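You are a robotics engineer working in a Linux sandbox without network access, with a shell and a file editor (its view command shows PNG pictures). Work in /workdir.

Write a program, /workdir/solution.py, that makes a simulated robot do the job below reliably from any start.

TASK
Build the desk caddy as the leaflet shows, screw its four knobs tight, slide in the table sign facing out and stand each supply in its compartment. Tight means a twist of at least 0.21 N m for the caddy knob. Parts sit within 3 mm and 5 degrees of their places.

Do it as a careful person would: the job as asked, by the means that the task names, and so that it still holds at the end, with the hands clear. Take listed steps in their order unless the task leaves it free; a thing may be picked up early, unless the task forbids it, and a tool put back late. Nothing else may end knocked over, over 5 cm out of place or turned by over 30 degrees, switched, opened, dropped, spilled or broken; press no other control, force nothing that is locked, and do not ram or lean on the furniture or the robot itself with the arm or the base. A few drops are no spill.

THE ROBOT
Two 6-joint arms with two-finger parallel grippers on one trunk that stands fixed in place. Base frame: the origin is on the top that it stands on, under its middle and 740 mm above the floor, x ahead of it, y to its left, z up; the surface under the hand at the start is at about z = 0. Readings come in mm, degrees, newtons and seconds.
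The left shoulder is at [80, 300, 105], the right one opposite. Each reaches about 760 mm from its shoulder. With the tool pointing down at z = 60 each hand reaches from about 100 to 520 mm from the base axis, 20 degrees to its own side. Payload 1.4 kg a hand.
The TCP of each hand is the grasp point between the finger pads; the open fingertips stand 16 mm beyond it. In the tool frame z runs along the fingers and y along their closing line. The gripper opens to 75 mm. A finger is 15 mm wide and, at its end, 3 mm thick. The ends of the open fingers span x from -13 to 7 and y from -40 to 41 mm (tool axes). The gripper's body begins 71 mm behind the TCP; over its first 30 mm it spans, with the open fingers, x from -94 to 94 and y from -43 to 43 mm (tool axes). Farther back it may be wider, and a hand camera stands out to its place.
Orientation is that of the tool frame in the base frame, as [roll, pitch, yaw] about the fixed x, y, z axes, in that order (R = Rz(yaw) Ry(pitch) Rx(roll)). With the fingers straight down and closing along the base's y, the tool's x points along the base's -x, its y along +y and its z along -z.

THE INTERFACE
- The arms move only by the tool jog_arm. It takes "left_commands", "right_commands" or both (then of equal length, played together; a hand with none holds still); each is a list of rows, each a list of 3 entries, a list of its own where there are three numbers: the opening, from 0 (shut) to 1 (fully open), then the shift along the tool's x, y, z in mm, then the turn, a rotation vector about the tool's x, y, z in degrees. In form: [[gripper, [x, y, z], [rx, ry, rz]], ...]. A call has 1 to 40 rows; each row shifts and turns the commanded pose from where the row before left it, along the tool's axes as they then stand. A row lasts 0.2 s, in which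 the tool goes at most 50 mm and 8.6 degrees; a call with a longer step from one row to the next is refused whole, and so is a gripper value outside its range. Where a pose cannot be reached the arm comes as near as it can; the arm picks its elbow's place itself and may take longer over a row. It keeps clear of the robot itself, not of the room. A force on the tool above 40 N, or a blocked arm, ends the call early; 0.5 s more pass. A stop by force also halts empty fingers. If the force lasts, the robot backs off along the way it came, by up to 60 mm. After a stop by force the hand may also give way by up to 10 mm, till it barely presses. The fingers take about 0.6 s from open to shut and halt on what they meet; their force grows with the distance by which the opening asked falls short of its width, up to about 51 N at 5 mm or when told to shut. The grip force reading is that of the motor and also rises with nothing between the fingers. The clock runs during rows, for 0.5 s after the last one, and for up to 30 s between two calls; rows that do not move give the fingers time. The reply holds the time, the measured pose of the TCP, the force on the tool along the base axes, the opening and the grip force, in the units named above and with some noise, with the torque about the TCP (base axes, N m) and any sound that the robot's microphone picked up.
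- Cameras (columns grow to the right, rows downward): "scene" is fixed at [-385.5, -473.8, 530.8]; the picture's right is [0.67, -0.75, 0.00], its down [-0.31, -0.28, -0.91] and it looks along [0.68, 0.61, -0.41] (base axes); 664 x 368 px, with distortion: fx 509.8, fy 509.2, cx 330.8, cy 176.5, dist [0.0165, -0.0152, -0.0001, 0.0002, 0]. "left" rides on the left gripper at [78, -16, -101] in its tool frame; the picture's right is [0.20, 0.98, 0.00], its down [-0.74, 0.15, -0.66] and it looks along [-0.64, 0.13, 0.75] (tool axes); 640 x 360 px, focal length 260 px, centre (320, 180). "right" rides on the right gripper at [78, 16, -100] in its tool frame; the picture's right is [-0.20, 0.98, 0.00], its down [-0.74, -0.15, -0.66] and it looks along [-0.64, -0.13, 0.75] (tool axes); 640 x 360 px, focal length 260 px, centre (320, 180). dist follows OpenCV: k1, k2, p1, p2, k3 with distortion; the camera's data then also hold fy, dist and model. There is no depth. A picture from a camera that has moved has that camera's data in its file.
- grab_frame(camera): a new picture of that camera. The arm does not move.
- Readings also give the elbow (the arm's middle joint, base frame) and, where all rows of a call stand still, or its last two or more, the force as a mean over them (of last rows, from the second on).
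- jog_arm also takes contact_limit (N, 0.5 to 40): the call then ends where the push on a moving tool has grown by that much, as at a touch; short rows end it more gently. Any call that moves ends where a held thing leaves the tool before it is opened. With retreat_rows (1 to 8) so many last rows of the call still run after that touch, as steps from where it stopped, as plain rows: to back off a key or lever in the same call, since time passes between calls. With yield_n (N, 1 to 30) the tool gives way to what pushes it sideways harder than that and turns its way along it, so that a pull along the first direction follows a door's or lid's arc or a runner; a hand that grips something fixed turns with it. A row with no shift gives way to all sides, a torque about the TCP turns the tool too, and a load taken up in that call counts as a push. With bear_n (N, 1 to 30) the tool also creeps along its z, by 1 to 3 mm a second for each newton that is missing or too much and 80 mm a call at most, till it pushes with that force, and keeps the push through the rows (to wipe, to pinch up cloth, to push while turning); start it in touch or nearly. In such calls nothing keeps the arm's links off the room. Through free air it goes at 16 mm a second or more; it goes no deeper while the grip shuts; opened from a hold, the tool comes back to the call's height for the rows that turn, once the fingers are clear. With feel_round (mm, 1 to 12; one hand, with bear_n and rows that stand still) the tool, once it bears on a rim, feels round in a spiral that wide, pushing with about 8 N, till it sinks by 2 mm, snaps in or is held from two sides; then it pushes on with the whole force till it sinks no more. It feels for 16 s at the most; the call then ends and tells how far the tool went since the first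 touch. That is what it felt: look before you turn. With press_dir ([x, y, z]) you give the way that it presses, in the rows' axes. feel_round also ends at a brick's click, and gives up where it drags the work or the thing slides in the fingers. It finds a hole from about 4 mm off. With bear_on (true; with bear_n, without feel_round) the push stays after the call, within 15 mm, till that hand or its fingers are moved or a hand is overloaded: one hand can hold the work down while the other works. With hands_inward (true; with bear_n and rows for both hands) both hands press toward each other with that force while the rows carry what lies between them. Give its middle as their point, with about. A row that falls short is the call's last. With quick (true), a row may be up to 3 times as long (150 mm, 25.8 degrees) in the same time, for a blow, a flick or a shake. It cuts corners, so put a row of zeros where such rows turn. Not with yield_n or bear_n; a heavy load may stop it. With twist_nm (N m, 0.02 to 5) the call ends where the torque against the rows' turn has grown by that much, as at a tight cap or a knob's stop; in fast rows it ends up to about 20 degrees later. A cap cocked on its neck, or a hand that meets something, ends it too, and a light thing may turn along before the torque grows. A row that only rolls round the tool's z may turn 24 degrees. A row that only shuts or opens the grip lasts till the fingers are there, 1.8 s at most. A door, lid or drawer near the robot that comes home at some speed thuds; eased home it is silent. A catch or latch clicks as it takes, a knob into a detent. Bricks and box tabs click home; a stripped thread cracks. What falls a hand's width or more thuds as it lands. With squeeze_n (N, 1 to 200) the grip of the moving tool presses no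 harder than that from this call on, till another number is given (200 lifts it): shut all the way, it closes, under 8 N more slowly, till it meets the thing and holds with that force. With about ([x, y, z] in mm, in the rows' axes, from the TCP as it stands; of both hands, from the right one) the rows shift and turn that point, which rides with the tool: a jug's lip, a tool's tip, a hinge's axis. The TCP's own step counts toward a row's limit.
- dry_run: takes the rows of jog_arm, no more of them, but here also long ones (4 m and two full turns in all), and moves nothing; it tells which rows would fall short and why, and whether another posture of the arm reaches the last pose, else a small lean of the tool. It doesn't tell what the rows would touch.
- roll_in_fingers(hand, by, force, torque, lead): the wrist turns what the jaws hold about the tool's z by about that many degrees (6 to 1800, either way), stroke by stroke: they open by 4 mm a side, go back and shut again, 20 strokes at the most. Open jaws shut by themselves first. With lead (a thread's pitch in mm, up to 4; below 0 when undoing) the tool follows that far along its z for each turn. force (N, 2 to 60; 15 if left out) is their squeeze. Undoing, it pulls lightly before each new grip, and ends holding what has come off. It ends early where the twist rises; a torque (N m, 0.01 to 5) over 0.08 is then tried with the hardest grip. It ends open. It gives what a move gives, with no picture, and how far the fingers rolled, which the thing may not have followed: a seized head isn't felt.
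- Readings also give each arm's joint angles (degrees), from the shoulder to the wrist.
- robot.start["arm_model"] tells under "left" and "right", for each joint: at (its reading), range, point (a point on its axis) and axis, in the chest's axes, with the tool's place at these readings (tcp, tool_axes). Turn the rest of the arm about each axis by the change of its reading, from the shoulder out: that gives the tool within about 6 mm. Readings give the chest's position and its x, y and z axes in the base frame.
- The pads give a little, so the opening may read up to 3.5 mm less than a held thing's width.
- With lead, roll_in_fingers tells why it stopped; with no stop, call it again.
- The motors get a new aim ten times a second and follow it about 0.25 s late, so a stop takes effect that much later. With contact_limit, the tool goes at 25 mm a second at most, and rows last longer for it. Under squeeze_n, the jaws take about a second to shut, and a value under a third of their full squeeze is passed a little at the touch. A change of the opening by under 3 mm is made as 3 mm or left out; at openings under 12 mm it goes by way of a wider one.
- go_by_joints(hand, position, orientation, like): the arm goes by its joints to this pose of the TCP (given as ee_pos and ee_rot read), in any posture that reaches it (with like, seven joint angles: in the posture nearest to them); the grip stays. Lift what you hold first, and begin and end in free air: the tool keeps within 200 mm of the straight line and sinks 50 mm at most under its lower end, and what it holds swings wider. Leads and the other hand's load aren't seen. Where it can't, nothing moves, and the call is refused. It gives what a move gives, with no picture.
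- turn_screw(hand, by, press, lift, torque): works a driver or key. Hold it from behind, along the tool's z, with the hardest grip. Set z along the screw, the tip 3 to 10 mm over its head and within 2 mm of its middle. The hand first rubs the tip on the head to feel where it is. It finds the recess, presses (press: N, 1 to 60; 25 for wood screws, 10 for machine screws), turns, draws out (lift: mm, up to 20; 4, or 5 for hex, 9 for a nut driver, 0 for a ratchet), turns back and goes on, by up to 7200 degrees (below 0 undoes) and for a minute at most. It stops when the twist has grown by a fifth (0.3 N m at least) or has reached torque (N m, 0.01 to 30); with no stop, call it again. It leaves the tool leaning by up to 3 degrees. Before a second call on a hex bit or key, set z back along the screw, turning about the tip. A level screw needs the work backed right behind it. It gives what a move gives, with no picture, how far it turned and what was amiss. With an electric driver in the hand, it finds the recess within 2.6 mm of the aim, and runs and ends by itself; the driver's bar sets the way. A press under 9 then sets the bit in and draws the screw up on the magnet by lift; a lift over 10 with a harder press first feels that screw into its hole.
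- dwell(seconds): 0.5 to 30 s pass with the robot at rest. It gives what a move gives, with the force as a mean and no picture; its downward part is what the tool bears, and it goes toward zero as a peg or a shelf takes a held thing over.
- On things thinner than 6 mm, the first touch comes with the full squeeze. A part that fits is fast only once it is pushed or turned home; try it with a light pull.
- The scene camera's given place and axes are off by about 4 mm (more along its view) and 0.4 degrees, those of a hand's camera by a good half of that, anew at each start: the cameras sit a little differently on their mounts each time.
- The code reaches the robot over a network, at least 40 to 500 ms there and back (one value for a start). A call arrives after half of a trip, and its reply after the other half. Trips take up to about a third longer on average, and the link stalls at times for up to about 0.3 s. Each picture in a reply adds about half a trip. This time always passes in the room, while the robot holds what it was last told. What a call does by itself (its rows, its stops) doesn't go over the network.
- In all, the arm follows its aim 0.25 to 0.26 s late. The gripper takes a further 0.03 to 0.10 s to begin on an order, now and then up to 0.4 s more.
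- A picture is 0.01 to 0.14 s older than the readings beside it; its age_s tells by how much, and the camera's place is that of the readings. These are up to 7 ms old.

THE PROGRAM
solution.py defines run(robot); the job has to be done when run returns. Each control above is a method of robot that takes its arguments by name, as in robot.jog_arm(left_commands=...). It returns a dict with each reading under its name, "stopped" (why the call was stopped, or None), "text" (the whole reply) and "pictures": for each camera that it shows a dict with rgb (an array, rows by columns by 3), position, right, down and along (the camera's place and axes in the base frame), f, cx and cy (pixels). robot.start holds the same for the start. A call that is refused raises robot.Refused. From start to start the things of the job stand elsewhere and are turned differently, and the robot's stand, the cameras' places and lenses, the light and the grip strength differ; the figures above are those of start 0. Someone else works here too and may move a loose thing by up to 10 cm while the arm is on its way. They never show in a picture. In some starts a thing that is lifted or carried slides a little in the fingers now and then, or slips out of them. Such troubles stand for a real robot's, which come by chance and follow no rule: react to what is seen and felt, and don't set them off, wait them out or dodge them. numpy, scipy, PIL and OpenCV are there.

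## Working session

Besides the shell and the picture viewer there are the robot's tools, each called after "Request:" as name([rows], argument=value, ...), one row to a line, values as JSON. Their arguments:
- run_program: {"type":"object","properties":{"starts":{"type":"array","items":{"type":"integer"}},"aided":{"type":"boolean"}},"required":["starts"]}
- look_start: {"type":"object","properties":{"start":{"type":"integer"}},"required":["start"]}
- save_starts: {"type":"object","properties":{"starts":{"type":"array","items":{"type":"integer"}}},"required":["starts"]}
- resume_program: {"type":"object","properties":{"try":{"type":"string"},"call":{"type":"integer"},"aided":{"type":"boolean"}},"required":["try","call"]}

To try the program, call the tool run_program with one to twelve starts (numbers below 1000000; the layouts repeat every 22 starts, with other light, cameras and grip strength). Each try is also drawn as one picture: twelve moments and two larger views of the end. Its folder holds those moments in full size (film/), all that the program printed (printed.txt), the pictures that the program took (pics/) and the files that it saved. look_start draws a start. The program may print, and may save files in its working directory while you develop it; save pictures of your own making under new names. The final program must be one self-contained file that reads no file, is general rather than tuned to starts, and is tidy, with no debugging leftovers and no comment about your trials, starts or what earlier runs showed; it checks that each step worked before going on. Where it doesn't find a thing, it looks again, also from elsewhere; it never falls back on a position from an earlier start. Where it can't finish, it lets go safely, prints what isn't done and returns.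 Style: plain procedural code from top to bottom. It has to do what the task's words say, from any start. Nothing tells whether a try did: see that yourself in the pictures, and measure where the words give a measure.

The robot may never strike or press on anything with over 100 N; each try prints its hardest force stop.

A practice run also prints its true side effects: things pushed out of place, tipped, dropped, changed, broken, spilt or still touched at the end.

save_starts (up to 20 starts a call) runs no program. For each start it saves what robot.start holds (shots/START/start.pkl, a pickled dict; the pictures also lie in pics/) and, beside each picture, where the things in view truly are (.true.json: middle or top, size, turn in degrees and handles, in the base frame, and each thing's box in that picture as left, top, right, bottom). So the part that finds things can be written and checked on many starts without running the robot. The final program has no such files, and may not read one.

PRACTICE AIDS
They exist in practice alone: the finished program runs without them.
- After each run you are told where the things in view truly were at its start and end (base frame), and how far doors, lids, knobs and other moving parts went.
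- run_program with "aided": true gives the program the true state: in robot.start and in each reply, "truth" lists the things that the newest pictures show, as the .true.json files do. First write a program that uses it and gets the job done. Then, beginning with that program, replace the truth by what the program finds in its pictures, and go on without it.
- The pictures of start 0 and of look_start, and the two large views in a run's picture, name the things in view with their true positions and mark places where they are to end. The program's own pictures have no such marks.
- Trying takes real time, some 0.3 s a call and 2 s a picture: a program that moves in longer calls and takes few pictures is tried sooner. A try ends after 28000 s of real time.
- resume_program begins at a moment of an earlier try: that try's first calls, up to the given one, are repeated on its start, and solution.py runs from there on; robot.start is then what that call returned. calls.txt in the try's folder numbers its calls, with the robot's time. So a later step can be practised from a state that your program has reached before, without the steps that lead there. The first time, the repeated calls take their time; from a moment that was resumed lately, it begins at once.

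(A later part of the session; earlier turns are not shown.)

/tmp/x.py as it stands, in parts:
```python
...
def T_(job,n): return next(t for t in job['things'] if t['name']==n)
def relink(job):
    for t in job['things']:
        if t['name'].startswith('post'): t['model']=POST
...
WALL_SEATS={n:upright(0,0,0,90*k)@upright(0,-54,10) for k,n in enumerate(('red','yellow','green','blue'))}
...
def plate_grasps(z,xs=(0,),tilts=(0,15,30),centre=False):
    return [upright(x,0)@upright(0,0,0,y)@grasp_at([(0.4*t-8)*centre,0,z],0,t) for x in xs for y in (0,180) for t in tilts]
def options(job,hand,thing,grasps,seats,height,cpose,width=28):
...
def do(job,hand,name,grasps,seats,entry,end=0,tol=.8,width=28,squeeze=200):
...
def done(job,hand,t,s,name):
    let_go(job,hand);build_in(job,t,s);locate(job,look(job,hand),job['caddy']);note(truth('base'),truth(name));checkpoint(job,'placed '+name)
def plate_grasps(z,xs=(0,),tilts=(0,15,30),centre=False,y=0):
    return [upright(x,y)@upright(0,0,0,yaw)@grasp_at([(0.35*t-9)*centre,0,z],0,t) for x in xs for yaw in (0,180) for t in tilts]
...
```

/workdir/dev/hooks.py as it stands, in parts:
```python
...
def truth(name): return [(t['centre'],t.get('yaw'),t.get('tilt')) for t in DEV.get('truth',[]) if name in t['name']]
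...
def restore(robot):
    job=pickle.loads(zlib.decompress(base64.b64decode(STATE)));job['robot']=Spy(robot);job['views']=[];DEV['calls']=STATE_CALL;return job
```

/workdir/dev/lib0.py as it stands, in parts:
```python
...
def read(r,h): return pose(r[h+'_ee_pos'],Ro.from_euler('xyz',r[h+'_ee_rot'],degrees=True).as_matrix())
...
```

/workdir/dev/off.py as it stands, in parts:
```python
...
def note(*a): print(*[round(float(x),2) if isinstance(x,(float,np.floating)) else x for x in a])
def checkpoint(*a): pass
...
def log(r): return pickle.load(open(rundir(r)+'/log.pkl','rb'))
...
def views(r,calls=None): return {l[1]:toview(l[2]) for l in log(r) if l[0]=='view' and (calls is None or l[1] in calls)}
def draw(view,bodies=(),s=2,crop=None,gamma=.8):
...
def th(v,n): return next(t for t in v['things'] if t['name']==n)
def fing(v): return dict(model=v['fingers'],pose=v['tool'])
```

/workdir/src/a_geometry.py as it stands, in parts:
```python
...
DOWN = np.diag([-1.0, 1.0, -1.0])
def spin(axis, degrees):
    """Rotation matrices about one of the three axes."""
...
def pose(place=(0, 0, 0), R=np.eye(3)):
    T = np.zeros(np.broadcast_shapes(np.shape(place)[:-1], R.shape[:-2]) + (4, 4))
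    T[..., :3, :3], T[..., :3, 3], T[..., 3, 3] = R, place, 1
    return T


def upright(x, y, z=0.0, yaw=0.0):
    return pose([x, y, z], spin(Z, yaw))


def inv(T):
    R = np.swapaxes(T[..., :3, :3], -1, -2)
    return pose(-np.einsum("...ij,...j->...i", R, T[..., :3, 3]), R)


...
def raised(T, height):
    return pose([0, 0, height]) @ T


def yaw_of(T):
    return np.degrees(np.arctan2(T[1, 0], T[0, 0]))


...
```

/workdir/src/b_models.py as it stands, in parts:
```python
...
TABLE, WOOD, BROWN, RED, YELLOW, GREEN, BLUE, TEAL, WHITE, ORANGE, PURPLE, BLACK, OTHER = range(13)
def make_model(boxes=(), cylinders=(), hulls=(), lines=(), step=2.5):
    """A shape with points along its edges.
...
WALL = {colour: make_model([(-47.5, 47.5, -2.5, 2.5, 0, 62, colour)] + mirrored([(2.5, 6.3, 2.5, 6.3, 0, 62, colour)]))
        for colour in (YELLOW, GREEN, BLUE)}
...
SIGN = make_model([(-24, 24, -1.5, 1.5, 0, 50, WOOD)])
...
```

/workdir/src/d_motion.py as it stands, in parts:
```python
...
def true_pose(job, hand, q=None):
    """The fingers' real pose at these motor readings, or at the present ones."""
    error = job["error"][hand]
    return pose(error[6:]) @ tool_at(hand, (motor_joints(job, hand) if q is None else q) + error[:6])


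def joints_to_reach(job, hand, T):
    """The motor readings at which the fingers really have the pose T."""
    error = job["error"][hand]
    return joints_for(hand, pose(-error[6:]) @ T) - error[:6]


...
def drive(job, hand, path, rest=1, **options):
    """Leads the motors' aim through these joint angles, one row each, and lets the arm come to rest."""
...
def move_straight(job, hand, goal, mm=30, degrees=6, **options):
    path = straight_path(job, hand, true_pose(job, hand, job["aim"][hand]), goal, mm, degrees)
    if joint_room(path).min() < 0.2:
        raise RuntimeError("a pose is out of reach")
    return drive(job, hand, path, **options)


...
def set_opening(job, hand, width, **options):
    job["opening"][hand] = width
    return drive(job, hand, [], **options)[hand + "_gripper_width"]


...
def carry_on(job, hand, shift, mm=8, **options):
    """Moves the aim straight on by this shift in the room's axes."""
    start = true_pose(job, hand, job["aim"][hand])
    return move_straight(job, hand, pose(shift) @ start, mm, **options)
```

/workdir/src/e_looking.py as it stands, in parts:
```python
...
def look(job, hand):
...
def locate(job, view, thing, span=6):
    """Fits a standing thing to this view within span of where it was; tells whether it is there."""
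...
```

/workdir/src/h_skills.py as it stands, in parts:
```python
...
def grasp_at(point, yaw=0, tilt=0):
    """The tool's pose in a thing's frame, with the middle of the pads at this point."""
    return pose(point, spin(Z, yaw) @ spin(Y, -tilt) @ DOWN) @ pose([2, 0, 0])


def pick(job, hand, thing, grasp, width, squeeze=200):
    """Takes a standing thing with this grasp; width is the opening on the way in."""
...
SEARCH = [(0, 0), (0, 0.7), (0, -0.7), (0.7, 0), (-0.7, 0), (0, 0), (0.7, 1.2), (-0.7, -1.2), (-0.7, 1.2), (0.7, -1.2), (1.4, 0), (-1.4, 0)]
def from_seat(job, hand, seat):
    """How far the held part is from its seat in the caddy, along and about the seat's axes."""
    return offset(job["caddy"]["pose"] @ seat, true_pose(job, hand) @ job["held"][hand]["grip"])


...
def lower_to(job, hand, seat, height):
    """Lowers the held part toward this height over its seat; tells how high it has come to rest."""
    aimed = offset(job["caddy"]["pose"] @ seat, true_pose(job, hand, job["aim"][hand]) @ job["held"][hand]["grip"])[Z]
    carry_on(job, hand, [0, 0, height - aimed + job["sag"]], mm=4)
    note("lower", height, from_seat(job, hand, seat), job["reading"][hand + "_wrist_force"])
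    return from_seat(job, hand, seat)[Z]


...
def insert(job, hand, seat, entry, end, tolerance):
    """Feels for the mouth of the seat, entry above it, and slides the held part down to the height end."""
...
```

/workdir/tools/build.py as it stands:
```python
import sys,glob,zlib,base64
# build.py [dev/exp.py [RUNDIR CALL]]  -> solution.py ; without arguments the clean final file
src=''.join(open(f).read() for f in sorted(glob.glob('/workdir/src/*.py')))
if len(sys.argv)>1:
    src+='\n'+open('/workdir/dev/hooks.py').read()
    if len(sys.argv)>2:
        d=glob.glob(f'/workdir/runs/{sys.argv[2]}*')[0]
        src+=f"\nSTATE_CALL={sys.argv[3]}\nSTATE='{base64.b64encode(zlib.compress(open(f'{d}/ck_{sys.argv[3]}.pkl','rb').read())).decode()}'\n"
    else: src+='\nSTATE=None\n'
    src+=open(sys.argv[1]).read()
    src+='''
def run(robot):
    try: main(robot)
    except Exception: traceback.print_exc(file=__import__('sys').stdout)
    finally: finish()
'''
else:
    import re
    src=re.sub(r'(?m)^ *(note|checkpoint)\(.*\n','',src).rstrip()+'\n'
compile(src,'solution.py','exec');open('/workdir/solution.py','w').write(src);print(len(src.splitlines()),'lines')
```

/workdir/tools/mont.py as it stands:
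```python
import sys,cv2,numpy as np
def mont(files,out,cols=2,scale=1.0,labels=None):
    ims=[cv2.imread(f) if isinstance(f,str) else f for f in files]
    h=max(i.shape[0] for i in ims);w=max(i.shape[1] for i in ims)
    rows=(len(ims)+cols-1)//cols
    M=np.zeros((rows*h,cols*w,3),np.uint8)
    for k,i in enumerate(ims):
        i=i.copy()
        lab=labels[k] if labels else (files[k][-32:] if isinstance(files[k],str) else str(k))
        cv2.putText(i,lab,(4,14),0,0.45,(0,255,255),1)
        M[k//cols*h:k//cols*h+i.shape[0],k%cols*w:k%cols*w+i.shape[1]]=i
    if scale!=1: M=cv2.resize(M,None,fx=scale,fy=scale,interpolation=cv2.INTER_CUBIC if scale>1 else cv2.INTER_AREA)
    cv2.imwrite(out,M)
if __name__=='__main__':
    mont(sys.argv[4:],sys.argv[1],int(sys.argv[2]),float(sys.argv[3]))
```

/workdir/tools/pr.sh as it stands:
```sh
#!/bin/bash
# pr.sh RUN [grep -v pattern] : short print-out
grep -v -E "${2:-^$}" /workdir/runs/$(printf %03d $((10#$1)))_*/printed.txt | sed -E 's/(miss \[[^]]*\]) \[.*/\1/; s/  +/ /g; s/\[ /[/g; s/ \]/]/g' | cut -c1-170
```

```bash
cd /workdir && cat > dev/x4.py <<'E'
def kn(): return [(t['centre'],t['yaw'],t['tilt']) for t in DEV.get('truth',[]) if 'knob' in t['name'] and t['centre'][2]>30]
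def main(robot):
    job=restore(robot);relink(job);hand='left';c=job['caddy'];t=T_(job,'knob0')
    s=upright(54,54,72.6,yaw_of(inv(c['pose'])@t['pose']))
    job["sag"] = true_pose(job, hand, job["aim"][hand])[Z, 3] - true_pose(job, hand)[Z, 3]
    lower_to(job,hand,s,1);look(job,hand);note(kn(),truth('base'))
    F=c['pose']@s;A=true_pose(job,hand,job['aim'][hand]);now=0
    def swing(a,b,**o):
        n=int(abs(b-a)/7.5)+1
        return drive(job,hand,joints_to_reach(job,hand,np.array([F@upright(0,0,0,x)@inv(F)@A for x in np.linspace(a,b,n+1)[1:]])),**o)
    mid=-job['aim'][hand][5];note(mid)
    lo,hi=mid-90,mid+90
    for k in range(16):
        if now>lo: r=swing(now,lo,twist_nm=.3);note('stroke',k,from_seat(job,hand,s),r[hand+'_moment'],r[hand+'_wrist_force'],r[hand+'_gripper_width'],[x for x in r['text'].split('\n') if 'sound' in x.lower()])
        if job['reading']['stopped']: look(job,hand);note(kn(),truth('base'));break
        set_opening(job,hand,42,rest=2);look(job,hand);note(kn(),truth('base'));swing(max(lo,min(now,lo)),hi);now=hi;set_opening(job,hand,0,rest=6)
    checkpoint(job,'end')
E
cat dev/stub0.py dev/x4.py > /tmp/x.py; python3 tools/build.py /tmp/x.py 020 293
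```

```text
1140 lines
```

Request:
resume_program(try="runs/020_start0", call=293, aided=true)

```text
start 0: the program ran to its end; ended at 662 s after 64 calls; force stops 0; side effects: none; picture: runs/021_start0/film.png
truly, at the start (base frame, mm): caddy base middle [263.0, 215.0, 40.0], turned 87.0 degrees; corner post middle [325.0, 504.0, 33.0], turned 103.0 degrees; yellow caddy wall middle [294.0, 405.0, 36.0], turned -90.0 degrees; green caddy wall middle [338.0, 405.0, 36.0], turned -90.0 degrees; blue caddy wall middle [250.0, 405.0, 36.0], turned -90.0 degrees; lower divider middle [255.0, 45.0, 35.0], turned -90.0 degrees; upper divider middle [295.0, 45.0, 35.0], turned -90.0 degrees; table sign middle [190.0, 45.0, 30.0], turned -90.0 degrees; crayon tube middle [364.0, 60.0, 51.0], turned 76.0 degrees; glue stick middle [125.0, -156.0, 55.0], turned -11.0 degrees; glue bottle middle [73.0, 125.0, 65.0], turned -99.0 degrees; pencil tube middle [219.0, -61.0, 56.0], turned 62.0 degrees; caddy knob middle [404.0, 351.0, 7.0], turned 82.0 degrees; caddy knob middle [400.0, 182.0, 7.0], turned 50.0 degrees; caddy knob middle [140.0, -47.0, 7.0], turned 47.0 degrees; caddy knob middle [373.0, -66.0, 7.0], turned 137.0 degrees
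truly, at the end (base frame, mm): caddy base middle [246.0, 266.0, 40.0], turned -12.0 degrees; corner post middle [204.0, 330.0, 40.0], turned -102.0 degrees; corner post middle [182.0, 225.0, 40.0], turned -12.0 degrees; corner post middle [287.0, 202.0, 40.0], turned 78.0 degrees; corner post middle [310.0, 308.0, 40.0], turned 168.0 degrees; yellow caddy wall middle [297.0, 255.0, 41.0], turned 78.0 degrees; green caddy wall middle [257.0, 317.0, 41.0], turned 168.0 degrees; blue caddy wall middle [195.0, 277.0, 41.0], turned -102.0 degrees; lower divider middle [255.0, 45.0, 35.0], turned -90.0 degrees; upper divider middle [295.0, 45.0, 35.0], turned -90.0 degrees; table sign middle [190.0, 45.0, 30.0], turned -90.0 degrees; crayon tube middle [364.0, 60.0, 51.0], turned 76.0 degrees; glue stick middle [125.0, -156.0, 55.0], turned -11.0 degrees; glue bottle middle [73.0, 125.0, 65.0], turned -99.0 degrees; pencil tube middle [219.0, -61.0, 56.0], turned 62.0 degrees; caddy knob middle [310.0, 308.0, 80.0], turned 39.0 degrees
 477s] stroke 1 [   1.18    1.87   -1.13    0.72   -0.38 -165.78] [-0.09, -0.02, 0.06] [3.2, 0.0, 1.0] 26.8 []
[303 478s] [([318.0, 289.0, 85.0], 79.0, 0)] [([269.0, 231.0, 40.0], 5.0, 0)]
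[306 493s] stroke 2 [   0.86    4.28   -0.84    1.25    0.19 -165.76] [-0.15, 0.22, 0.1] [8.0, 1.0, 1.1] 26.8 []
[308 495s] [([319.0, 290.0, 85.0], -99.0, 0)] [([270.0, 231.0, 40.0], 5.0, 0)]
[311 510s] stroke 3 [   0.28    5.4    -1.17    0.91    0.22 -165.86] [-0.06, 0.13, 0.06] [0.0, 1.3, 0.4] 26.6 []
[313 511s] [([319.0, 290.0, 84.0], 83.0, 0)] [([270.0, 231.0, 40.0], 5.0, 0)]
[316 526s] stroke 4 [   0.47    4.41   -1.24    1.3     0.07 -165.96] [-0.02, 0.26, 0.11] [7.0, 0.9, 2.7] 26.8 []
[318 528s] [([319.0, 290.0, 84.0], -97.0, 0)] [([269.0, 232.0, 40.0], 5.0, 0)]
[321 542s] stroke 5 [  -0.06    5.05   -1.66    0.99    0.41 -165.86] [-0.09, 0.23, 0.07] [4.3, 0.6, -0.1] 26.8 []
[323 544s] [([318.0, 291.0, 83.0], 84.0, 0)] [([269.0, 232.0, 40.0], 5.0, 0)]
[326 559s] stroke 6 [  -1.22    5.36   -2.08    1.01   -0.03 -166.07] [-0.06, 0.27, 0.11] [5.9, -0.6, 2.9] 26.8 []
[328 561s] [([317.0, 292.0, 83.0], -95.0, 0)] [([268.0, 233.0, 40.0], 5.0, 0)]
[331 577s] stroke 7 [  -1.16    6.53   -1.75    1.07    0.17 -166.26] [0.04, 0.14, 0.11] [2.2, -0.4, 0.7] 26.8 []
[333 578s] [([318.0, 292.0, 82.0], 85.0, 0)] [([268.0, 234.0, 40.0], 5.0, 0)]
[336 593s] stroke 8 [  -1.36    7.05   -1.59    0.75    0.19 -166.07] [0.05, -0.15, 0.11] [0.9, 0.2, 0.6] 26.8 []
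[338 594s] [([318.0, 293.0, 82.0], -95.0, 0)] [([268.0, 235.0, 40.0], 4.0, 0)]
[341 609s] stroke 9 [  -0.19    7.16   -2.29    0.87   -0.08 -165.87] [-0.06, 0.01, 0.13] [4.3, -0.2, 0.8] 26.8 []
[343 610s] [([319.0, 293.0, 81.0], 85.0, 0)] [([269.0, 235.0, 40.0], 4.0, 0)]
[346 626s] stroke 10 [  -1.46    7.65   -2.28    0.93    0.12 -166.07] [-0.07, 0.11, 0.07] [7.5, 1.2, 0.3] 26.8 []
[348 627s] [([318.0, 293.0, 81.0], -94.0, 0)] [([267.0, 236.0, 40.0], 4.0, 0)]
[351 642s] stroke 11 [  -1.73    7.38   -1.97    1.19   -0.1  -165.77] [-0.04, 0.25, 0.13] [7.0, -1.1, 1.6] 26.8 []
[353 644s] [([317.0, 294.0, 80.0], 87.0, 0)] [([267.0, 237.0, 40.0], 4.0, 0)]
[356 662s] STOPPED jog_arm stopped in row 21 (left hand): the held thing left the tool; the commanded pose is now the measured one
[356 662s] stroke 12 [   6.14    5.25   -1.49    2.8    -1.38 -136.44] [-0.05, -0.04, -0.05] [1.9, 1.1, 0.6] 0.0 []
[357 662s] [([310.0, 308.0, 80.0], 39.0, 0)] [([246.0, 266.0, 40.0], -12.0, 0)]
[357 662s] CHECKPOINT end
[357 662s] real time 318.03
```

```bash
cd /workdir && cat > dev/x5.py <<'E'
def kn(): return [(t['centre'],t['yaw'],t['tilt']) for t in DEV.get('truth',[]) if 'knob' in t['name'] and t['centre'][2]>30]
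def main(robot):
    job=restore(robot);relink(job);hand='left';c=job['caddy'];t=T_(job,'knob0');DEV['calls']=353
    L=pickle.loads(zlib.decompress(base64.b64decode(AIM)));job['aim'][hand]=L;job['reading']=robot.start;job['opening'][hand]=42;job['held'][hand]=None
    v=look(job,hand);note(locate(job,v,c,15),kn(),truth('base'))
    s=upright(54,54,72.6,yaw_of(inv(c['pose'])@true_pose(job,hand)@inv(pose([0,0,0],DOWN))));F=c['pose']@s;A=F@pose([0,0,19.5],DOWN)
    mid=-job['aim'][hand][5];note(mid)
    def swing(a,b,A,deg=7.5,**o):
        n=int(abs(b-a)/deg)+1
        return drive(job,hand,joints_to_reach(job,hand,np.array([F@upright(0,0,0,x)@inv(F)@A for x in np.linspace(a,b,n+1)[1:]])),**o)
    move_straight(job,hand,A);hi=mid+100;swing(0,hi,A,18,quick=True);note('w',set_opening(job,hand,0,rest=4,squeeze_n=200))
    z0=true_pose(job,hand)[2,3];r=carry_on(job,hand,[0,0,-16],mm=4);note('press',true_pose(job,hand)[2,3]-z0,r[hand+'_wrist_force'],r[hand+'_moment']);A=raised(A,-16)
    now=hi
    for k in range(26):
        r=swing(now,now-7,A,4);now-=7
        note(k,round(yaw_of(inv(F)@true_pose(job,hand)@pose(R=DOWN))-now,1),r[hand+'_moment'],r[hand+'_wrist_force'],r[hand+'_gripper_width'],[x for x in r if 'sound' in x.lower() or 'heard' in x.lower()])
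        if k%3==2: look(job,hand);note(kn(),truth('base'))
        if r['stopped']: break
    note(r['text'])
E
python3 - <<'E'
exec(open('/workdir/dev/off.py').read())
import zlib,base64
L=log('021');d=[l for l in L if l[0]=='drive' and l[1]<=351][-1];print(d[1],d[4][-1])
open('/tmp/x.py','w').write(open('/workdir/dev/stub0.py').read()+f"AIM='{base64.b64encode(zlib.compress(pickle.dumps(d[4][-1]))).decode()}'\n"+open('/workdir/dev/x5.py').read())
E
python3 tools/build.py /tmp/x.py 020 293; sed -n '350,356p' runs/021*/calls.txt | cut -c1-150
```

```text
351 [ 10.6    0.34 112.15  68.93  88.89 -72.63]
1143 lines
350 635.9 s jog_arm
351 642.2 s jog_arm
352 643.8 s jog_arm
353 644.0 s grab_frame
354 649.9 s jog_arm
355 652.6 s jog_arm
356 662.0 s jog_arm
```

Request:
resume_program(try="runs/021_start0", call=353, aided=true)

```text
start 0: the program ran to its end; ended at 667 s after 19 calls; force stops 0; side effects: none; picture: runs/022_start0/film.png
truly, at the start (base frame, mm): caddy base middle [263.0, 215.0, 40.0], turned 87.0 degrees; corner post middle [325.0, 504.0, 33.0], turned 103.0 degrees; yellow caddy wall middle [294.0, 405.0, 36.0], turned -90.0 degrees; green caddy wall middle [338.0, 405.0, 36.0], turned -90.0 degrees; blue caddy wall middle [250.0, 405.0, 36.0], turned -90.0 degrees; lower divider middle [255.0, 45.0, 35.0], turned -90.0 degrees; upper divider middle [295.0, 45.0, 35.0], turned -90.0 degrees; table sign middle [190.0, 45.0, 30.0], turned -90.0 degrees; crayon tube middle [364.0, 60.0, 51.0], turned 76.0 degrees; glue stick middle [125.0, -156.0, 55.0], turned -11.0 degrees; glue bottle middle [73.0, 125.0, 65.0], turned -99.0 degrees; pencil tube middle [219.0, -61.0, 56.0], turned 62.0 degrees; caddy knob middle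 [404.0, 351.0, 7.0], turned 82.0 degrees; caddy knob middle [400.0, 182.0, 7.0], turned 50.0 degrees; caddy knob middle [140.0, -47.0, 7.0], turned 47.0 degrees; caddy knob middle [373.0, -66.0, 7.0], turned 137.0 degrees
truly, at the end (base frame, mm): caddy base middle [237.0, 249.0, 40.0], turned -8.0 degrees; corner post middle [191.0, 310.0, 40.0], turned -99.0 degrees; corner post middle [175.0, 203.0, 40.0], turned -8.0 degrees; corner post middle [282.0, 187.0, 40.0], turned 82.0 degrees; corner post middle [298.0, 295.0, 40.0], turned 171.0 degrees; red caddy wall middle [203.0, 405.0, 36.0], turned -90.0 degrees; yellow caddy wall middle [288.0, 241.0, 41.0], turned 82.0 degrees; green caddy wall middle [244.0, 300.0, 41.0], turned 172.0 degrees; blue caddy wall middle [185.0, 256.0, 41.0], turned -98.0 degrees; lower divider middle [255.0, 45.0, 35.0], turned -90.0 degrees; table sign middle [190.0, 45.0, 30.0], turned -90.0 degrees; glue stick middle [125.0, -156.0, 55.0], turned -11.0 degrees; glue bottle middle [73.0, 125.0, 65.0], turned -99.0 degrees; pencil tube middle [219.0, -61.0, 56.0], turned 62.0 degrees; caddy knob middle [298.0, 295.0, 80.0], turned 36.0 degrees; caddy knob middle [400.0, 182.0, 7.0], turned 50.0 degrees
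[354 0s] locate caddy 0.82 0.85 [-1.41  9.65  0.89 -0.    0.48 -2.53]
[354 0s] True [([317.0, 294.0, 80.0], 87.0, 0)] [([267.0, 237.0, 40.0], 4.0, 0)]
[354 0s] 72.63
[357 650s] w 26.6
[358 652s] press -0.7 [3.4, 1.4, 11.3] [0.09, 0.37, -0.05]
[359 653s] 0 0.9 [0.09, 0.42, 0.08] [0.6, -0.4, 9.4] 26.6 []
[360 654s] 1 1.1 [0.14, 0.24, 0.13] [-2.3, 1.4, 8.5] 26.8 []
[361 656s] 2 1.7 [0.02, 0.18, 0.13] [-2.4, 1.5, 8.4] 26.8 []
[362 656s] [([318.0, 294.0, 80.0], 68.0, 0)] [([267.0, 237.0, 40.0], 4.0, 0)]
[363 657s] 3 2.7 [0.11, 0.28, 0.25] [-0.4, 1.8, 8.6] 26.8 []
[364 659s] 4 3.0 [0.16, 0.09, 0.38] [-1.5, 0.1, 7.9] 26.8 []
[365 660s] 5 3.6 [0.12, 0.17, 0.39] [-2.4, 1.3, 8.8] 26.8 []
[366 660s] [([318.0, 294.0, 80.0], 49.0, 0)] [([266.0, 238.0, 40.0], 2.0, 0)]
[367 661s] 6 2.5 [0.05, -0.03, 0.23] [-3.1, 0.3, 8.3] 26.0 []
[368 663s] 7 3.6 [-0.04, 0.0, 0.38] [-2.2, 0.9, 8.6] 25.8 []
[369 664s] 8 3.6 [0.07, 0.0, 0.4] [-2.9, 0.8, 7.8] 25.8 []
[370 664s] [([316.0, 295.0, 80.0], 41.0, 0)] [([258.0, 245.0, 40.0], -4.0, 0)]
[371 665s] 9 3.6 [-0.02, -0.02, 0.36] [-0.9, 1.3, 8.0] 25.8 []
[372 667s] STOPPED jog_arm stopped in row 3 (left hand): the held thing left the tool; the commanded pose is now the measured one
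[372 667s] 10 1.0 [0.0, -0.01, 0.02] [-0.3, -0.6, -0.1] 0.0 []
[372 667s] t: 667.0
left_ee_pos: [318.6, 299.5, 80.6]
left_ee_rot: [-178.0, -2.1, -165.5]
left_wrist_force: [-0.3, -0.6, -0.1]
left_moment: [0.0, -0.01, 0.02]
left_gripper_width: 0.0
left_finger_force: 36.0
left_joint angles: [-3.3, 8.8, 0.0, 105.7, 67.1, 87.6, 11.2]
left_elbow: [119.9, 302.9, 366.2]
right_ee_pos: [227.0, -345.6, 337.8]
right_ee_rot: [-179.8, 50.0, 164.9]
right_wrist_force: [0.0, -0.2, -0.6]
right_moment: [0.0, 0.02, -0.05]
right_gripper_width: 0.0
right_finger_force: 39.4
right_joint angles: [-15.0, -34.8, 0.0, 84.5, 80.3, 90.2, 0.1]
right_elbow: [-66.0, -266.0, 322.0]
left joints allow a turn about the tool's z of: [130.0, -110.0]
chest position: [0.1, 0.1, 105.0]
chest axes: [[1.0, 0.0, 0.0], [0.0, 1.0, 0.0], [0.0, 0.0, 1.0]]
stopped in row 3 (left hand): the held thing left the tool; the commanded pose is now the measured one
[372 667s] real time 326.59
```

```bash
cd /workdir
cat > /tmp/a.py <<'E'
exec(open('/workdir/dev/off.py').read())
V=views('018',[346,348,393,395]);W=views('011')
print(sorted(W))
ims=[draw(V[k],[],1.5) for k in (346,393)]+[draw(W[k],[],1.5) for k in sorted(W)[12:20:2]]
mont(ims,'/workdir/v/a.png',2)
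E
python3 /tmp/a.py
```

```text
[1, 3, 4, 6, 9, 11, 13, 15, 17, 19, 21, 23, 27, 29, 31, 33, 35, 37, 39, 41]
```

View /workdir/v/a.png

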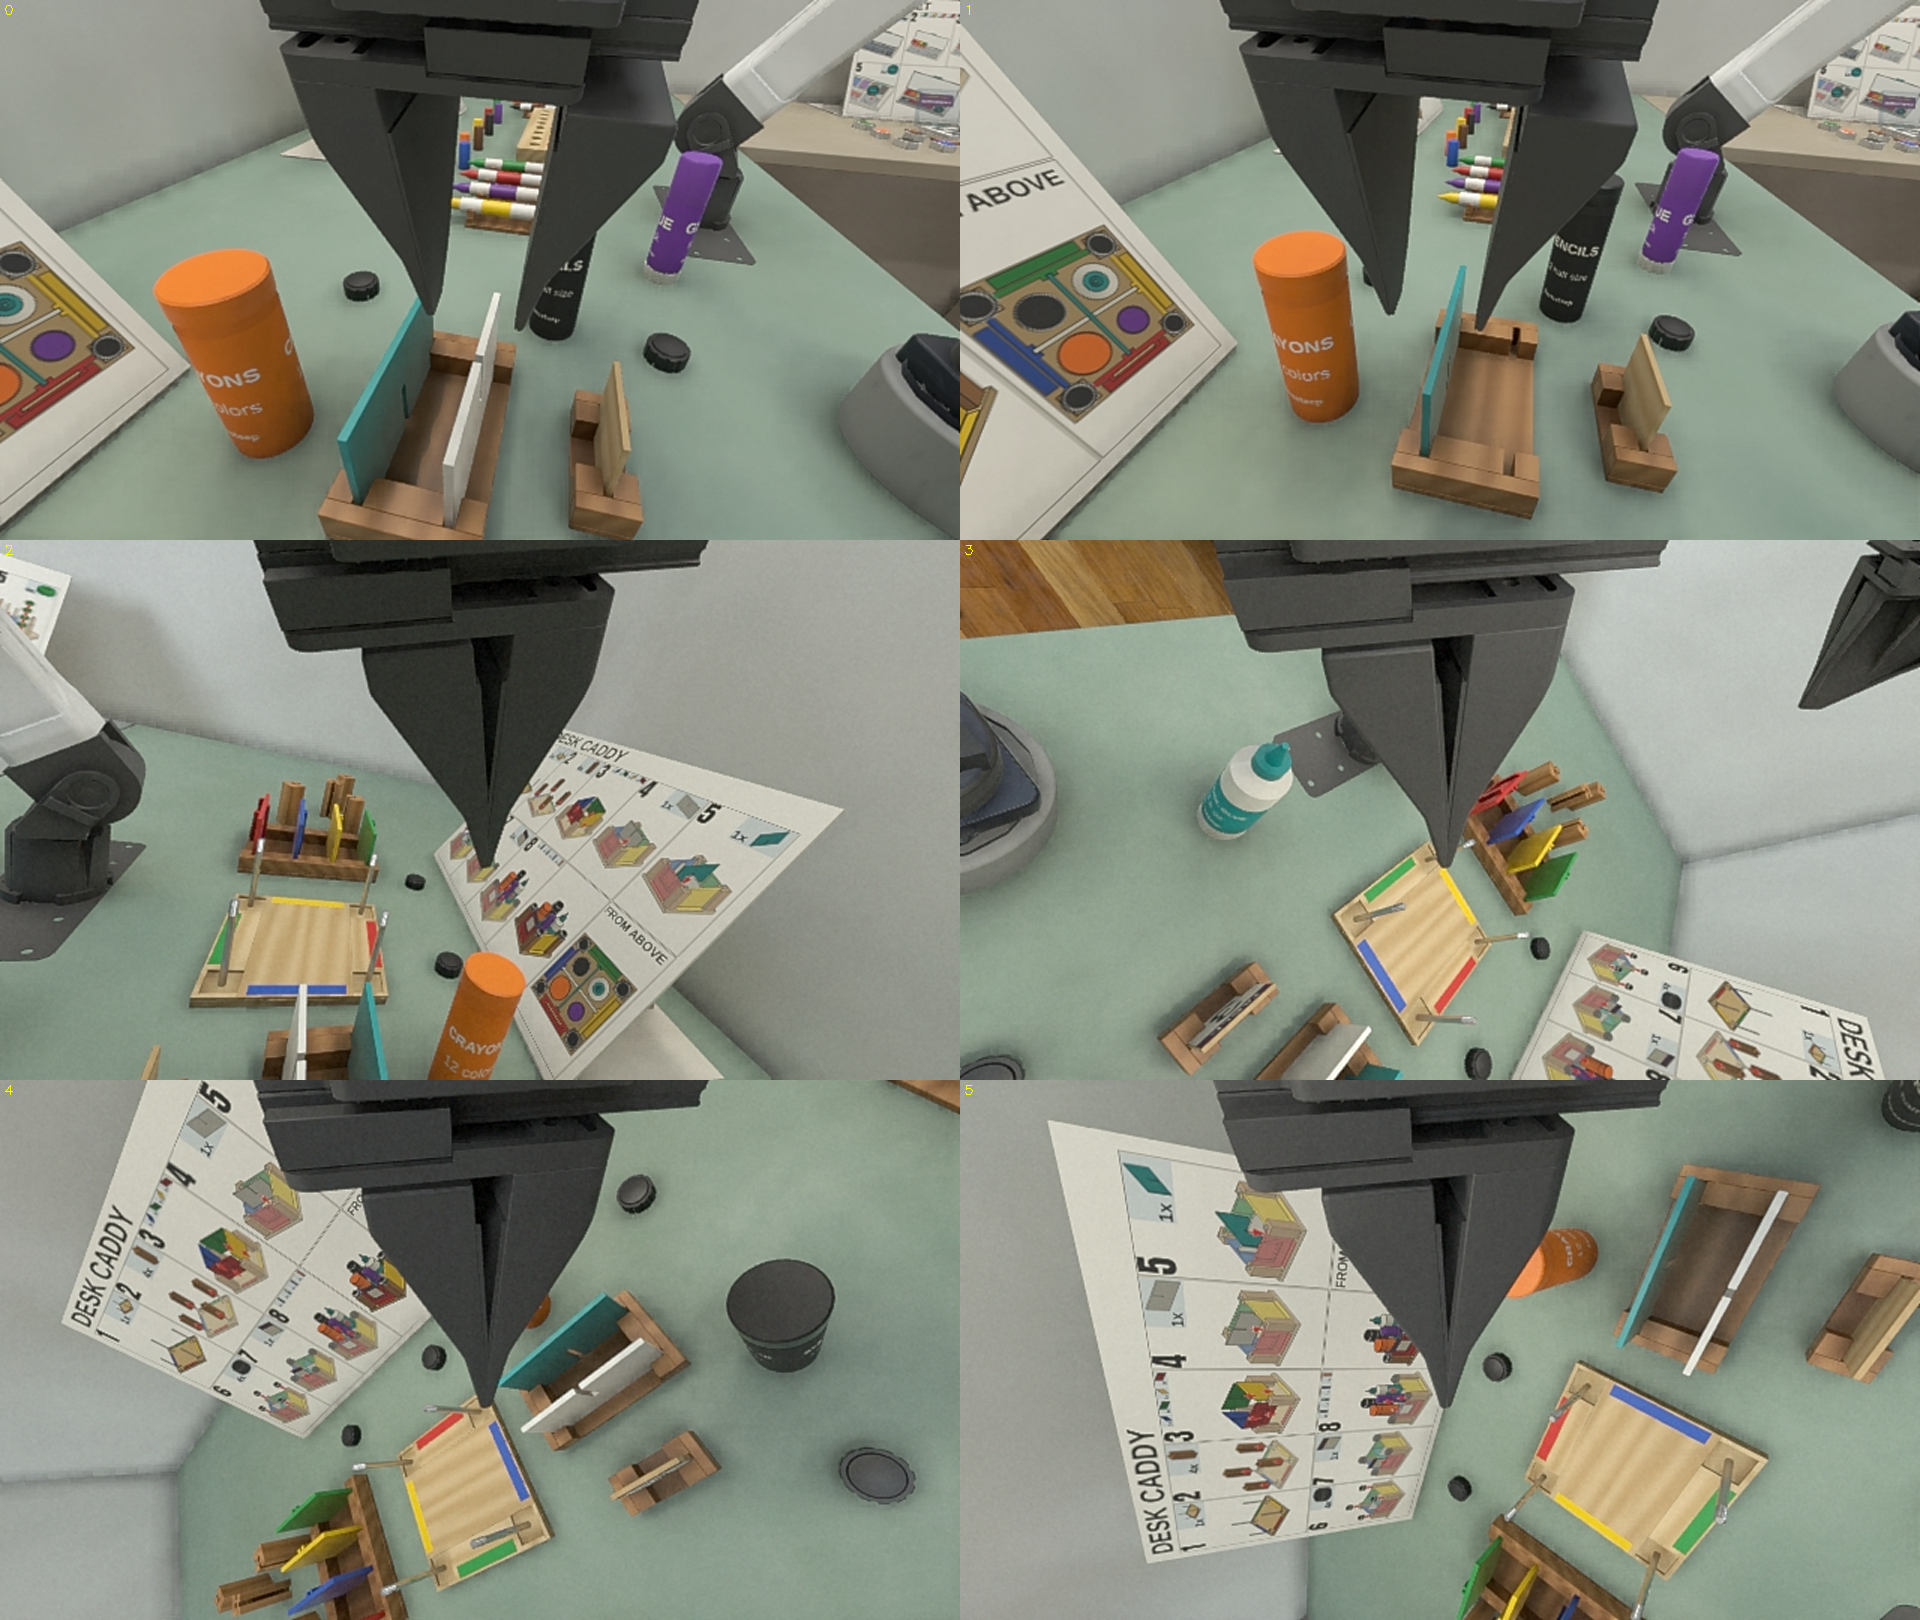

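```bash
cd /workdir && python3 - <<'E'
s=open('src/b_models.py').read()
a=s.index('SIGN = ');
s=s[:a]+'''SIGN = make_model([(-24, 24, -1.4, 1.5, 0, 50, WOOD), (-23, 23, -1.5, -1.4, 1, 49, WHITE)], step=2.0)
KNOB = make_model(cylinders=[(0, 0, 13.8, 0, 11, BLACK), (0, 0, 11.5, 11, 14.3, BLACK)], step=2.0)
CRAYONS = make_model(cylinders=[(0, 0, 20, 0, 84, ORANGE), (0, 0, 20.5, 84, 102, ORANGE)])
STICK = make_model(cylinders=[(0, 0, 14.5, 0, 12, WHITE), (0, 0, 15, 12, 110, PURPLE)])
PENCILS = make_model(cylinders=[(0, 0, 17, 0, 94, BLACK), (0, 0, 17.5, 94, 112, BLACK)])
BOTTLE = make_model(cylinders=[(0, 0, 19, 0, 15, WHITE), (0, 0, 19, 15, 65, TEAL), (0, 0, 19, 65, 90, WHITE),
                               (0, 0, 10, 90, 112, TEAL), (0, 0, 3, 112, 130, TEAL)])


'''
open('src/b_models.py','w').write(s)
E
cat > dev/x6.py <<'E'
def main(robot):
    job=restore(robot);relink(job);hand='left';c=job['caddy']
    for n,m in dict(sign=SIGN,crayons=CRAYONS,stick=STICK,pencils=PENCILS,bottle=BOTTLE).items(): T_(job,n)['model']=m
    SEARCH.extend(SEARCH)
    t,s=do(job,hand,'red',plate_grasps(50,centre=True,y=2.3),[WALL_SEATS['red']],62.6);done(job,hand,t,s,'red')
    G=[pose([0,0,41],spin(Z,y)@spin(Y,-t)@DOWN)@pose([-2,0,-17]) for y in (0,180) for t in (-15,0,15,30)]
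    try:
        t,s=do(job,hand,'sign',G,[upright(0,-58.6,21)],51,13,width=22);done(job,hand,t,s,'sign')
    except Exception:
        traceback.print_exc(file=__import__('sys').stdout);return
    for n,z,w,x,y in (('crayons',86,41,-1,-1),('bottle',82,38,1,1),('pencils',92,35,-1,1),('stick',92,30,1,-1)):
        G=[grasp_at([0,0,z],y_,t) for y_ in range(0,360,15) for t in (0,15,30,45)]
        t=T_(job,n);o=options(job,hand,t,G,[upright(25*x,25*y,10,a) for a in range(0,360,30)],62,c['pose'],w+20)[0];note('PLAN',n,np.array(o[:3]),np.degrees(np.arccos(-o[3][2,2])))
        assert pick(job,hand,t,o[3],w+20,15);assert insert(job,hand,o[4],62,0,1.5);done(job,hand,t,o[4],n[:5])
E
cat dev/stub0.py dev/x6.py > /tmp/x.py; python3 tools/build.py /tmp/x.py 017 277
```

```text
1138 lines
```

Request:
resume_program(try="runs/017_start0", call=277, aided=true)

```text
start 0: the program ran to its end; ended at 646 s after 185 calls; force stops 0; side effects: caddy wall red is still touched; picture: runs/023_start0/film.png
truly, at the start (base frame, mm): caddy base middle [263.0, 215.0, 40.0], turned 87.0 degrees; corner post middle [325.0, 504.0, 33.0], turned 103.0 degrees; yellow caddy wall middle [294.0, 405.0, 36.0], turned -90.0 degrees; green caddy wall middle [338.0, 405.0, 36.0], turned -90.0 degrees; blue caddy wall middle [250.0, 405.0, 36.0], turned -90.0 degrees; lower divider middle [255.0, 45.0, 35.0], turned -90.0 degrees; upper divider middle [295.0, 45.0, 35.0], turned -90.0 degrees; table sign middle [190.0, 45.0, 30.0], turned -90.0 degrees; crayon tube middle [364.0, 60.0, 51.0], turned 76.0 degrees; glue stick middle [125.0, -156.0, 55.0], turned -11.0 degrees; glue bottle middle [73.0, 125.0, 65.0], turned -99.0 degrees; pencil tube middle [219.0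, -61.0, 56.0], turned 62.0 degrees; caddy knob middle [404.0, 351.0, 7.0], turned 82.0 degrees; caddy knob middle [400.0, 182.0, 7.0], turned 50.0 degrees; caddy knob middle [140.0, -47.0, 7.0], turned 47.0 degrees; caddy knob middle [373.0, -66.0, 7.0], turned 137.0 degrees
truly, at the end (base frame, mm): caddy base middle [272.0, 235.0, 40.0], turned 109.0 degrees; corner post middle [238.0, 166.0, 40.0], turned 18.0 degrees; corner post middle [340.0, 201.0, 40.0], turned 109.0 degrees; corner post middle [306.0, 303.0, 40.0], turned -161.0 degrees; corner post middle [203.0, 268.0, 40.0], turned -71.0 degrees; red caddy wall middle [322.0, 255.0, 111.0], turned 109.0 degrees; yellow caddy wall middle [255.0, 284.0, 41.0], turned -161.0 degrees; green caddy wall middle [222.0, 218.0, 41.0], turned -71.0 degrees; blue caddy wall middle [288.0, 185.0, 41.0], turned 18.0 degrees; lower divider middle [255.0, 45.0, 35.0], turned -90.0 degrees; upper divider middle [295.0, 45.0, 35.0], turned -90.0 degrees; table sign middle [190.0, 45.0, 30.0], turned -90.0 degrees; crayon tube middle [364.0, 60.0, 51.0], turned 76.0 degrees; glue stick middle [125.0, -156.0, 55.0], turned -11.0 degrees; glue bottle middle [73.0, 125.0, 65.0], turned -99.0 degrees; pencil tube middle [219.0, -61.0, 56.0], turned 62.0 degrees
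nd red 0.85 0.96 [-0.23 -0.09 -0.18 -0.07  0.02  0.05]
[446 628s] locate caddy 0.85 0.93 [ 0.16 -0.16  0.22  0.08 -0.04 -0.1 ]
[446 628s] in hand red 0.74 0.96 [ 0.36  0.26 -0.05  0.3  -0.11  0.02]
[446 628s] line up miss [ 1.96 -0.04  2.77 -0.36 -0.13  0.43] [ 0.72  0.17 -0.57  0.16 -0.29  0.33]
[448 630s] locate caddy 0.89 0.93 [ 0.14  0.11 -0.09  0.05  0.03  0.15]
[448 630s] in hand red 0.88 0.96 [-0.74 -0.28  0.19 -0.19  0.06 -0.07]
[448 630s] line up miss [-1.39  1.    1.55 -0.13  0.15 -0.34] [ 0.4   0.02 -0.59  0.19  0.04  0.38]
[450 632s] locate caddy 0.92 0.92 [ 0.05  0.19 -0.01  0.    0.04 -0.13]
[450 632s] in hand red 0.84 0.96 [-0.14 -0.17  0.07 -0.12  0.1   0.09]
[450 632s] line up miss [ 0.05  0.5   3.02 -0.16  0.09  0.49] [ 0.54  0.09 -0.25 -0.17 -0.06  0.05]
[451 634s] lower 55.6 [-3.28 -0.22 63.14 -0.9   1.55  0.35] [3.0, -1.1, 9.3]
[452 636s] lower 72.6 [-0.01  1.81 66.96 -0.01  0.98  0.39] [-2.4, -0.4, -2.9]
[453 636s] in hand red 0.56 0.96 [ 1.49 -0.56 -0.46 -1.18  0.06  0.13]
[455 638s] locate caddy 0.86 0.95 [ 0.07 -0.38 -0.2  -0.09 -0.    0.06]
[455 638s] in hand red 0.52 0.96 [ 1.02  0.82 -0.27  0.24  0.13 -0.16]
[455 638s] line up miss [ 1.43 -0.23 -2.22  0.15 -0.26  0.08] [ 0.59 -0.15 -0.91  0.53 -0.39  0.23]
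[457 640s] locate caddy 0.89 0.93 [-0.26  0.07 -0.04  0.04  0.01 -0.02]
[457 640s] in hand red 0.53 0.95 [ 1.45  0.99 -0.42  0.54  0.11  0.26]
[457 640s] line up miss [ 2.03 -0.11 -1.45  0.38  0.07  0.17] [ 0.93 -0.31 -0.52  0.04  0.08  0.52]
[459 642s] locate caddy 0.88 0.94 [ 0.09  0.05  0.51 -0.04 -0.04 -0.08]
[459 642s] in hand red 0.48 0.96 [ 0.02 -0.35 -0.12 -0.85 -0.03 -0.11]
[459 642s] line up miss [ 0.31 -0.77 -1.45  0.14  0.09 -0.16] [ 0.8  -0.3  -0.54  0.16  0.05  0.72]
[460 644s] lower 55.6 [-1.34 -1.46 60.96 -0.26  0.27 -0.15] [4.4, -0.6, 7.6]
[461 646s] lower 72.6 [-0.28  1.03 67.74  0.13  0.09 -0.06] [-1.8, -1.0, -2.9]
[462 646s] in hand red 0.54 0.97 [ 0.49 -0.64  0.02 -1.26 -0.01  0.02]
Traceback (most recent call last):
  File "solution.py", line 1136, in run
    try: main(robot)
         ~~~~^^^^^^^
  File "solution.py", line 1124, in main
    t,s=do(job,hand,'red',plate_grasps(50,centre=True,y=2.3),[WALL_SEATS['red']],62.6);done(job,hand,t,s,'red')
        ~~^^^^^^^^^^^^^^^^^^^^^^^^^^^^^^^^^^^^^^^^^^^^^^^^^^^^^^^^^^^^^^^^^^^^^^^^^^^^
  File "solution.py", line 1114, in do
    assert insert(job,hand,o[4],entry,end,tol)
           ~~~~~~^^^^^^^^^^^^^^^^^^^^^^^^^^^^^
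AssertionError
[462 646s] real time 343.17
```

```bash
cd /workdir && tools/pr.sh 23 "locate caddy|lower 72|line up" | sed -n '5,22p' | cut -c1-100;  tools/pr.sh 23 | grep "lower 55" | cut -c1-90; cat > /tmp/a.py <<'E'
exec(open('/workdir/dev/off.py').read())
V=views('023');ks=sorted(V);print(ks)
ims=[]
for k in (302,333,ks[len(ks)//2],459):
    k=min(ks,key=lambda x:abs(x-k));v=V[k];ims.append(draw(v,[dict(model=WALL[RED],pose=th(v,'red')['pose']),fing(v)],4,crop=(312,205,58,135)))
mont(ims,'/workdir/v/a.png',4)
E
python3 /tmp/a.py
```

```text
[288 445s] PLAN red 105 [19.48 12.48 80.85] 0.0 15.0
[290 448s] locate red 0.86 0.9 [-9.07 -0.72 -3.57 -0.16 0.99 -0.36]
[292 451s] locate red 0.88 0.89 [2.21 0.72 2.77 -0.25 0.31 -0.05]
[292 451s] pick miss [-4.11 0.45 3.67 0.35 1.01 -0.36]
[294 454s] locate red 0.86 0.88 [-1.18 -0.06 -0.47 0.07 0.02 -0.01]
[294 454s] pick miss [1.46 0.83 -1.33 0.21 -0.35 -0.1]
[296 456s] locate red 0.83 0.85 [1.49 0.05 1.16 -0.1 -0.28 0.07]
[296 456s] at grasp [1.18 -1.6 0.56 0.38 -0.84 -0.06]
[297 458s] width 8.0
[299 460s] in hand red 0.85 0.94 [-0.15 -0.13 -0.17 -0.03 -0.03 0.01]
[299 460s] CHECKPOINT picked red
[302 468s] in hand red 0.86 0.95 [0.2 -0.01 0.26 0.06 -0.02 -0.18]
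[303 469s] lower 55.6 [0.13 -0.12 61.93 -0.66 0.51 0.18] [4.8, -1.6, 5.7]
[305 471s] in hand red 0.8 0.94 [0.38 0.06 -0.04 0.14 0.05 -0.02]
[307 473s] in hand red 0.79 0.95 [0.12 0.01 -0.05 0.08 0.04 -0.02]
[309 475s] in hand red 0.85 0.95 [-0.04 -0.02 0.19 -0.05 -0.05 -0.06]
[310 477s] lower 55.6 [0.01 -0.63 61.96 -0.92 0.13 -0.13] [3.4, -1.3, 7.4]
[312 479s] in hand red 0.81 0.96 [0.1 0.06 -0.03 0.07 -0.02 -0.05]
[303 469s] lower 55.6 [0.13 -0.12 61.93 -0.66 0.51 0.18] [4.8, -1.6, 5.7]
[310 477s] lower 55.6 [0.01 -0.63 61.96 -0.92 0.13 -0.13] [3.4, -1.3, 7.4]
[317 485s] lower 55.6 [0.29 -1.16 62.3 -0.14 0.38 0.09] [4.8, -1.8, 5.7]
[322 490s] lower 55.6 [0.45 -0.17 61.76 -0.36 0.12 0.2] [5.4, -0.9, 8.9]
[329 498s] lower 55.6 [0.15 -0.94 61.61 -0.72 0.27 0.18] [3.6, -1.9, 6.1]
[338 508s] lower 55.6 [-0.63 -0.18 61.67 -0.39 0.06 -0.08] [2.7, -1.1, 5.8]
[345 516s] lower 55.6 [0.42 1.72 61.6 -0.55 0.33 0.06] [2.9, 0.1, 6.1]
[354 526s] lower 55.6 [-0.86 -1.24 61.68 -0.27 0.41 0.11] [4.0, -1.1, 7.5]
[361 533s] lower 55.6 [-0.71 1.23 61.7 -0.89 0.37 -0.16] [4.4, -0.4, 7.2]
[366 539s] lower 55.6 [0.82 -1.84 61.54 -0.41 0.02 0.04] [4.4, -0.8, 5.3]
[371 544s] lower 55.6 [0.63 0.27 61.24 -0.41 0.31 0.08] [4.6, -0.9, 5.8]
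[378 552s] lower 55.6 [-0.89 -0.65 61.31 -0.04 -0.04 0.14] [5.2, -1.8, 5.5]
[385 560s] lower 55.6 [0.3 -0.24 61.37 -0.34 0.19 0.11] [4.1, -1.0, 6.3]
[390 565s] lower 55.6 [0.7 0.5 61.63 -0.81 0.52 -0.1] [4.4, -0.4, 6.6]
[397 573s] lower 55.6 [0.31 -0.34 61.28 -0.7 0.36 0.2] [2.4, -0.8, 5.8]
[402 579s] lower 55.6 [0.5 -0.35 61.56 -0.66 0.37 -0.13] [3.3, -1.6, 4.2]
[411 589s] lower 55.6 [-0.48 -0.29 61.11 -0.41 -0.05 -0.02] [5.3, -0.9, 6.6]
[416 595s] lower 55.6 [0.55 -1.03 61.63 -0.57 0.26 -0.06] [4.0, -2.4, 4.8]
[423 602s] lower 55.6 [-0.02 1.5 61.52 -0.46 0.6 0.16] [4.9, -2.4, 7.1]
[428 608s] lower 55.6 [-0.49 -0.79 61.59 -0.56 0.28 0.04] [2.4, -0.2, 4.7]
[435 616s] lower 55.6 [-0.37 0.3 61.53 -0.66 0.57 0.1] [2.2, -2.0, 5.5]
[442 624s] lower 55.6 [-0.23 -1.41 61.28 -0.18 -0.02 -0.45] [4.8, -1.4, 6.3]
[451 634s] lower 55.6 [-3.28 -0.22 63.14 -0.9 1.55 0.35] [3.0, -1.1, 9.3]
[460 644s] lower 55.6 [-1.34 -1.46 60.96 -0.26 0.27 -0.15] [4.4, -0.6, 7.6]
[280, 282, 288, 290, 292, 294, 296, 299, 302, 305, 307, 309, 312, 314, 316, 319, 321, 324, 326, 328, 331, 333, 335, 337, 340, 342, 344, 347, 349, 351, 353, 356, 358, 360, 363, 365, 368, 370, 373, 375, 377, 380, 382, 384, 387, 389, 392, 394, 396, 399, 401, 404, 406, 408, 410, 413, 415, 418, 420, 422, 425, 427, 430, 432, 434, 437, 439, 441, 444, 446, 448, 450, 453, 455, 457, 459, 462]
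```

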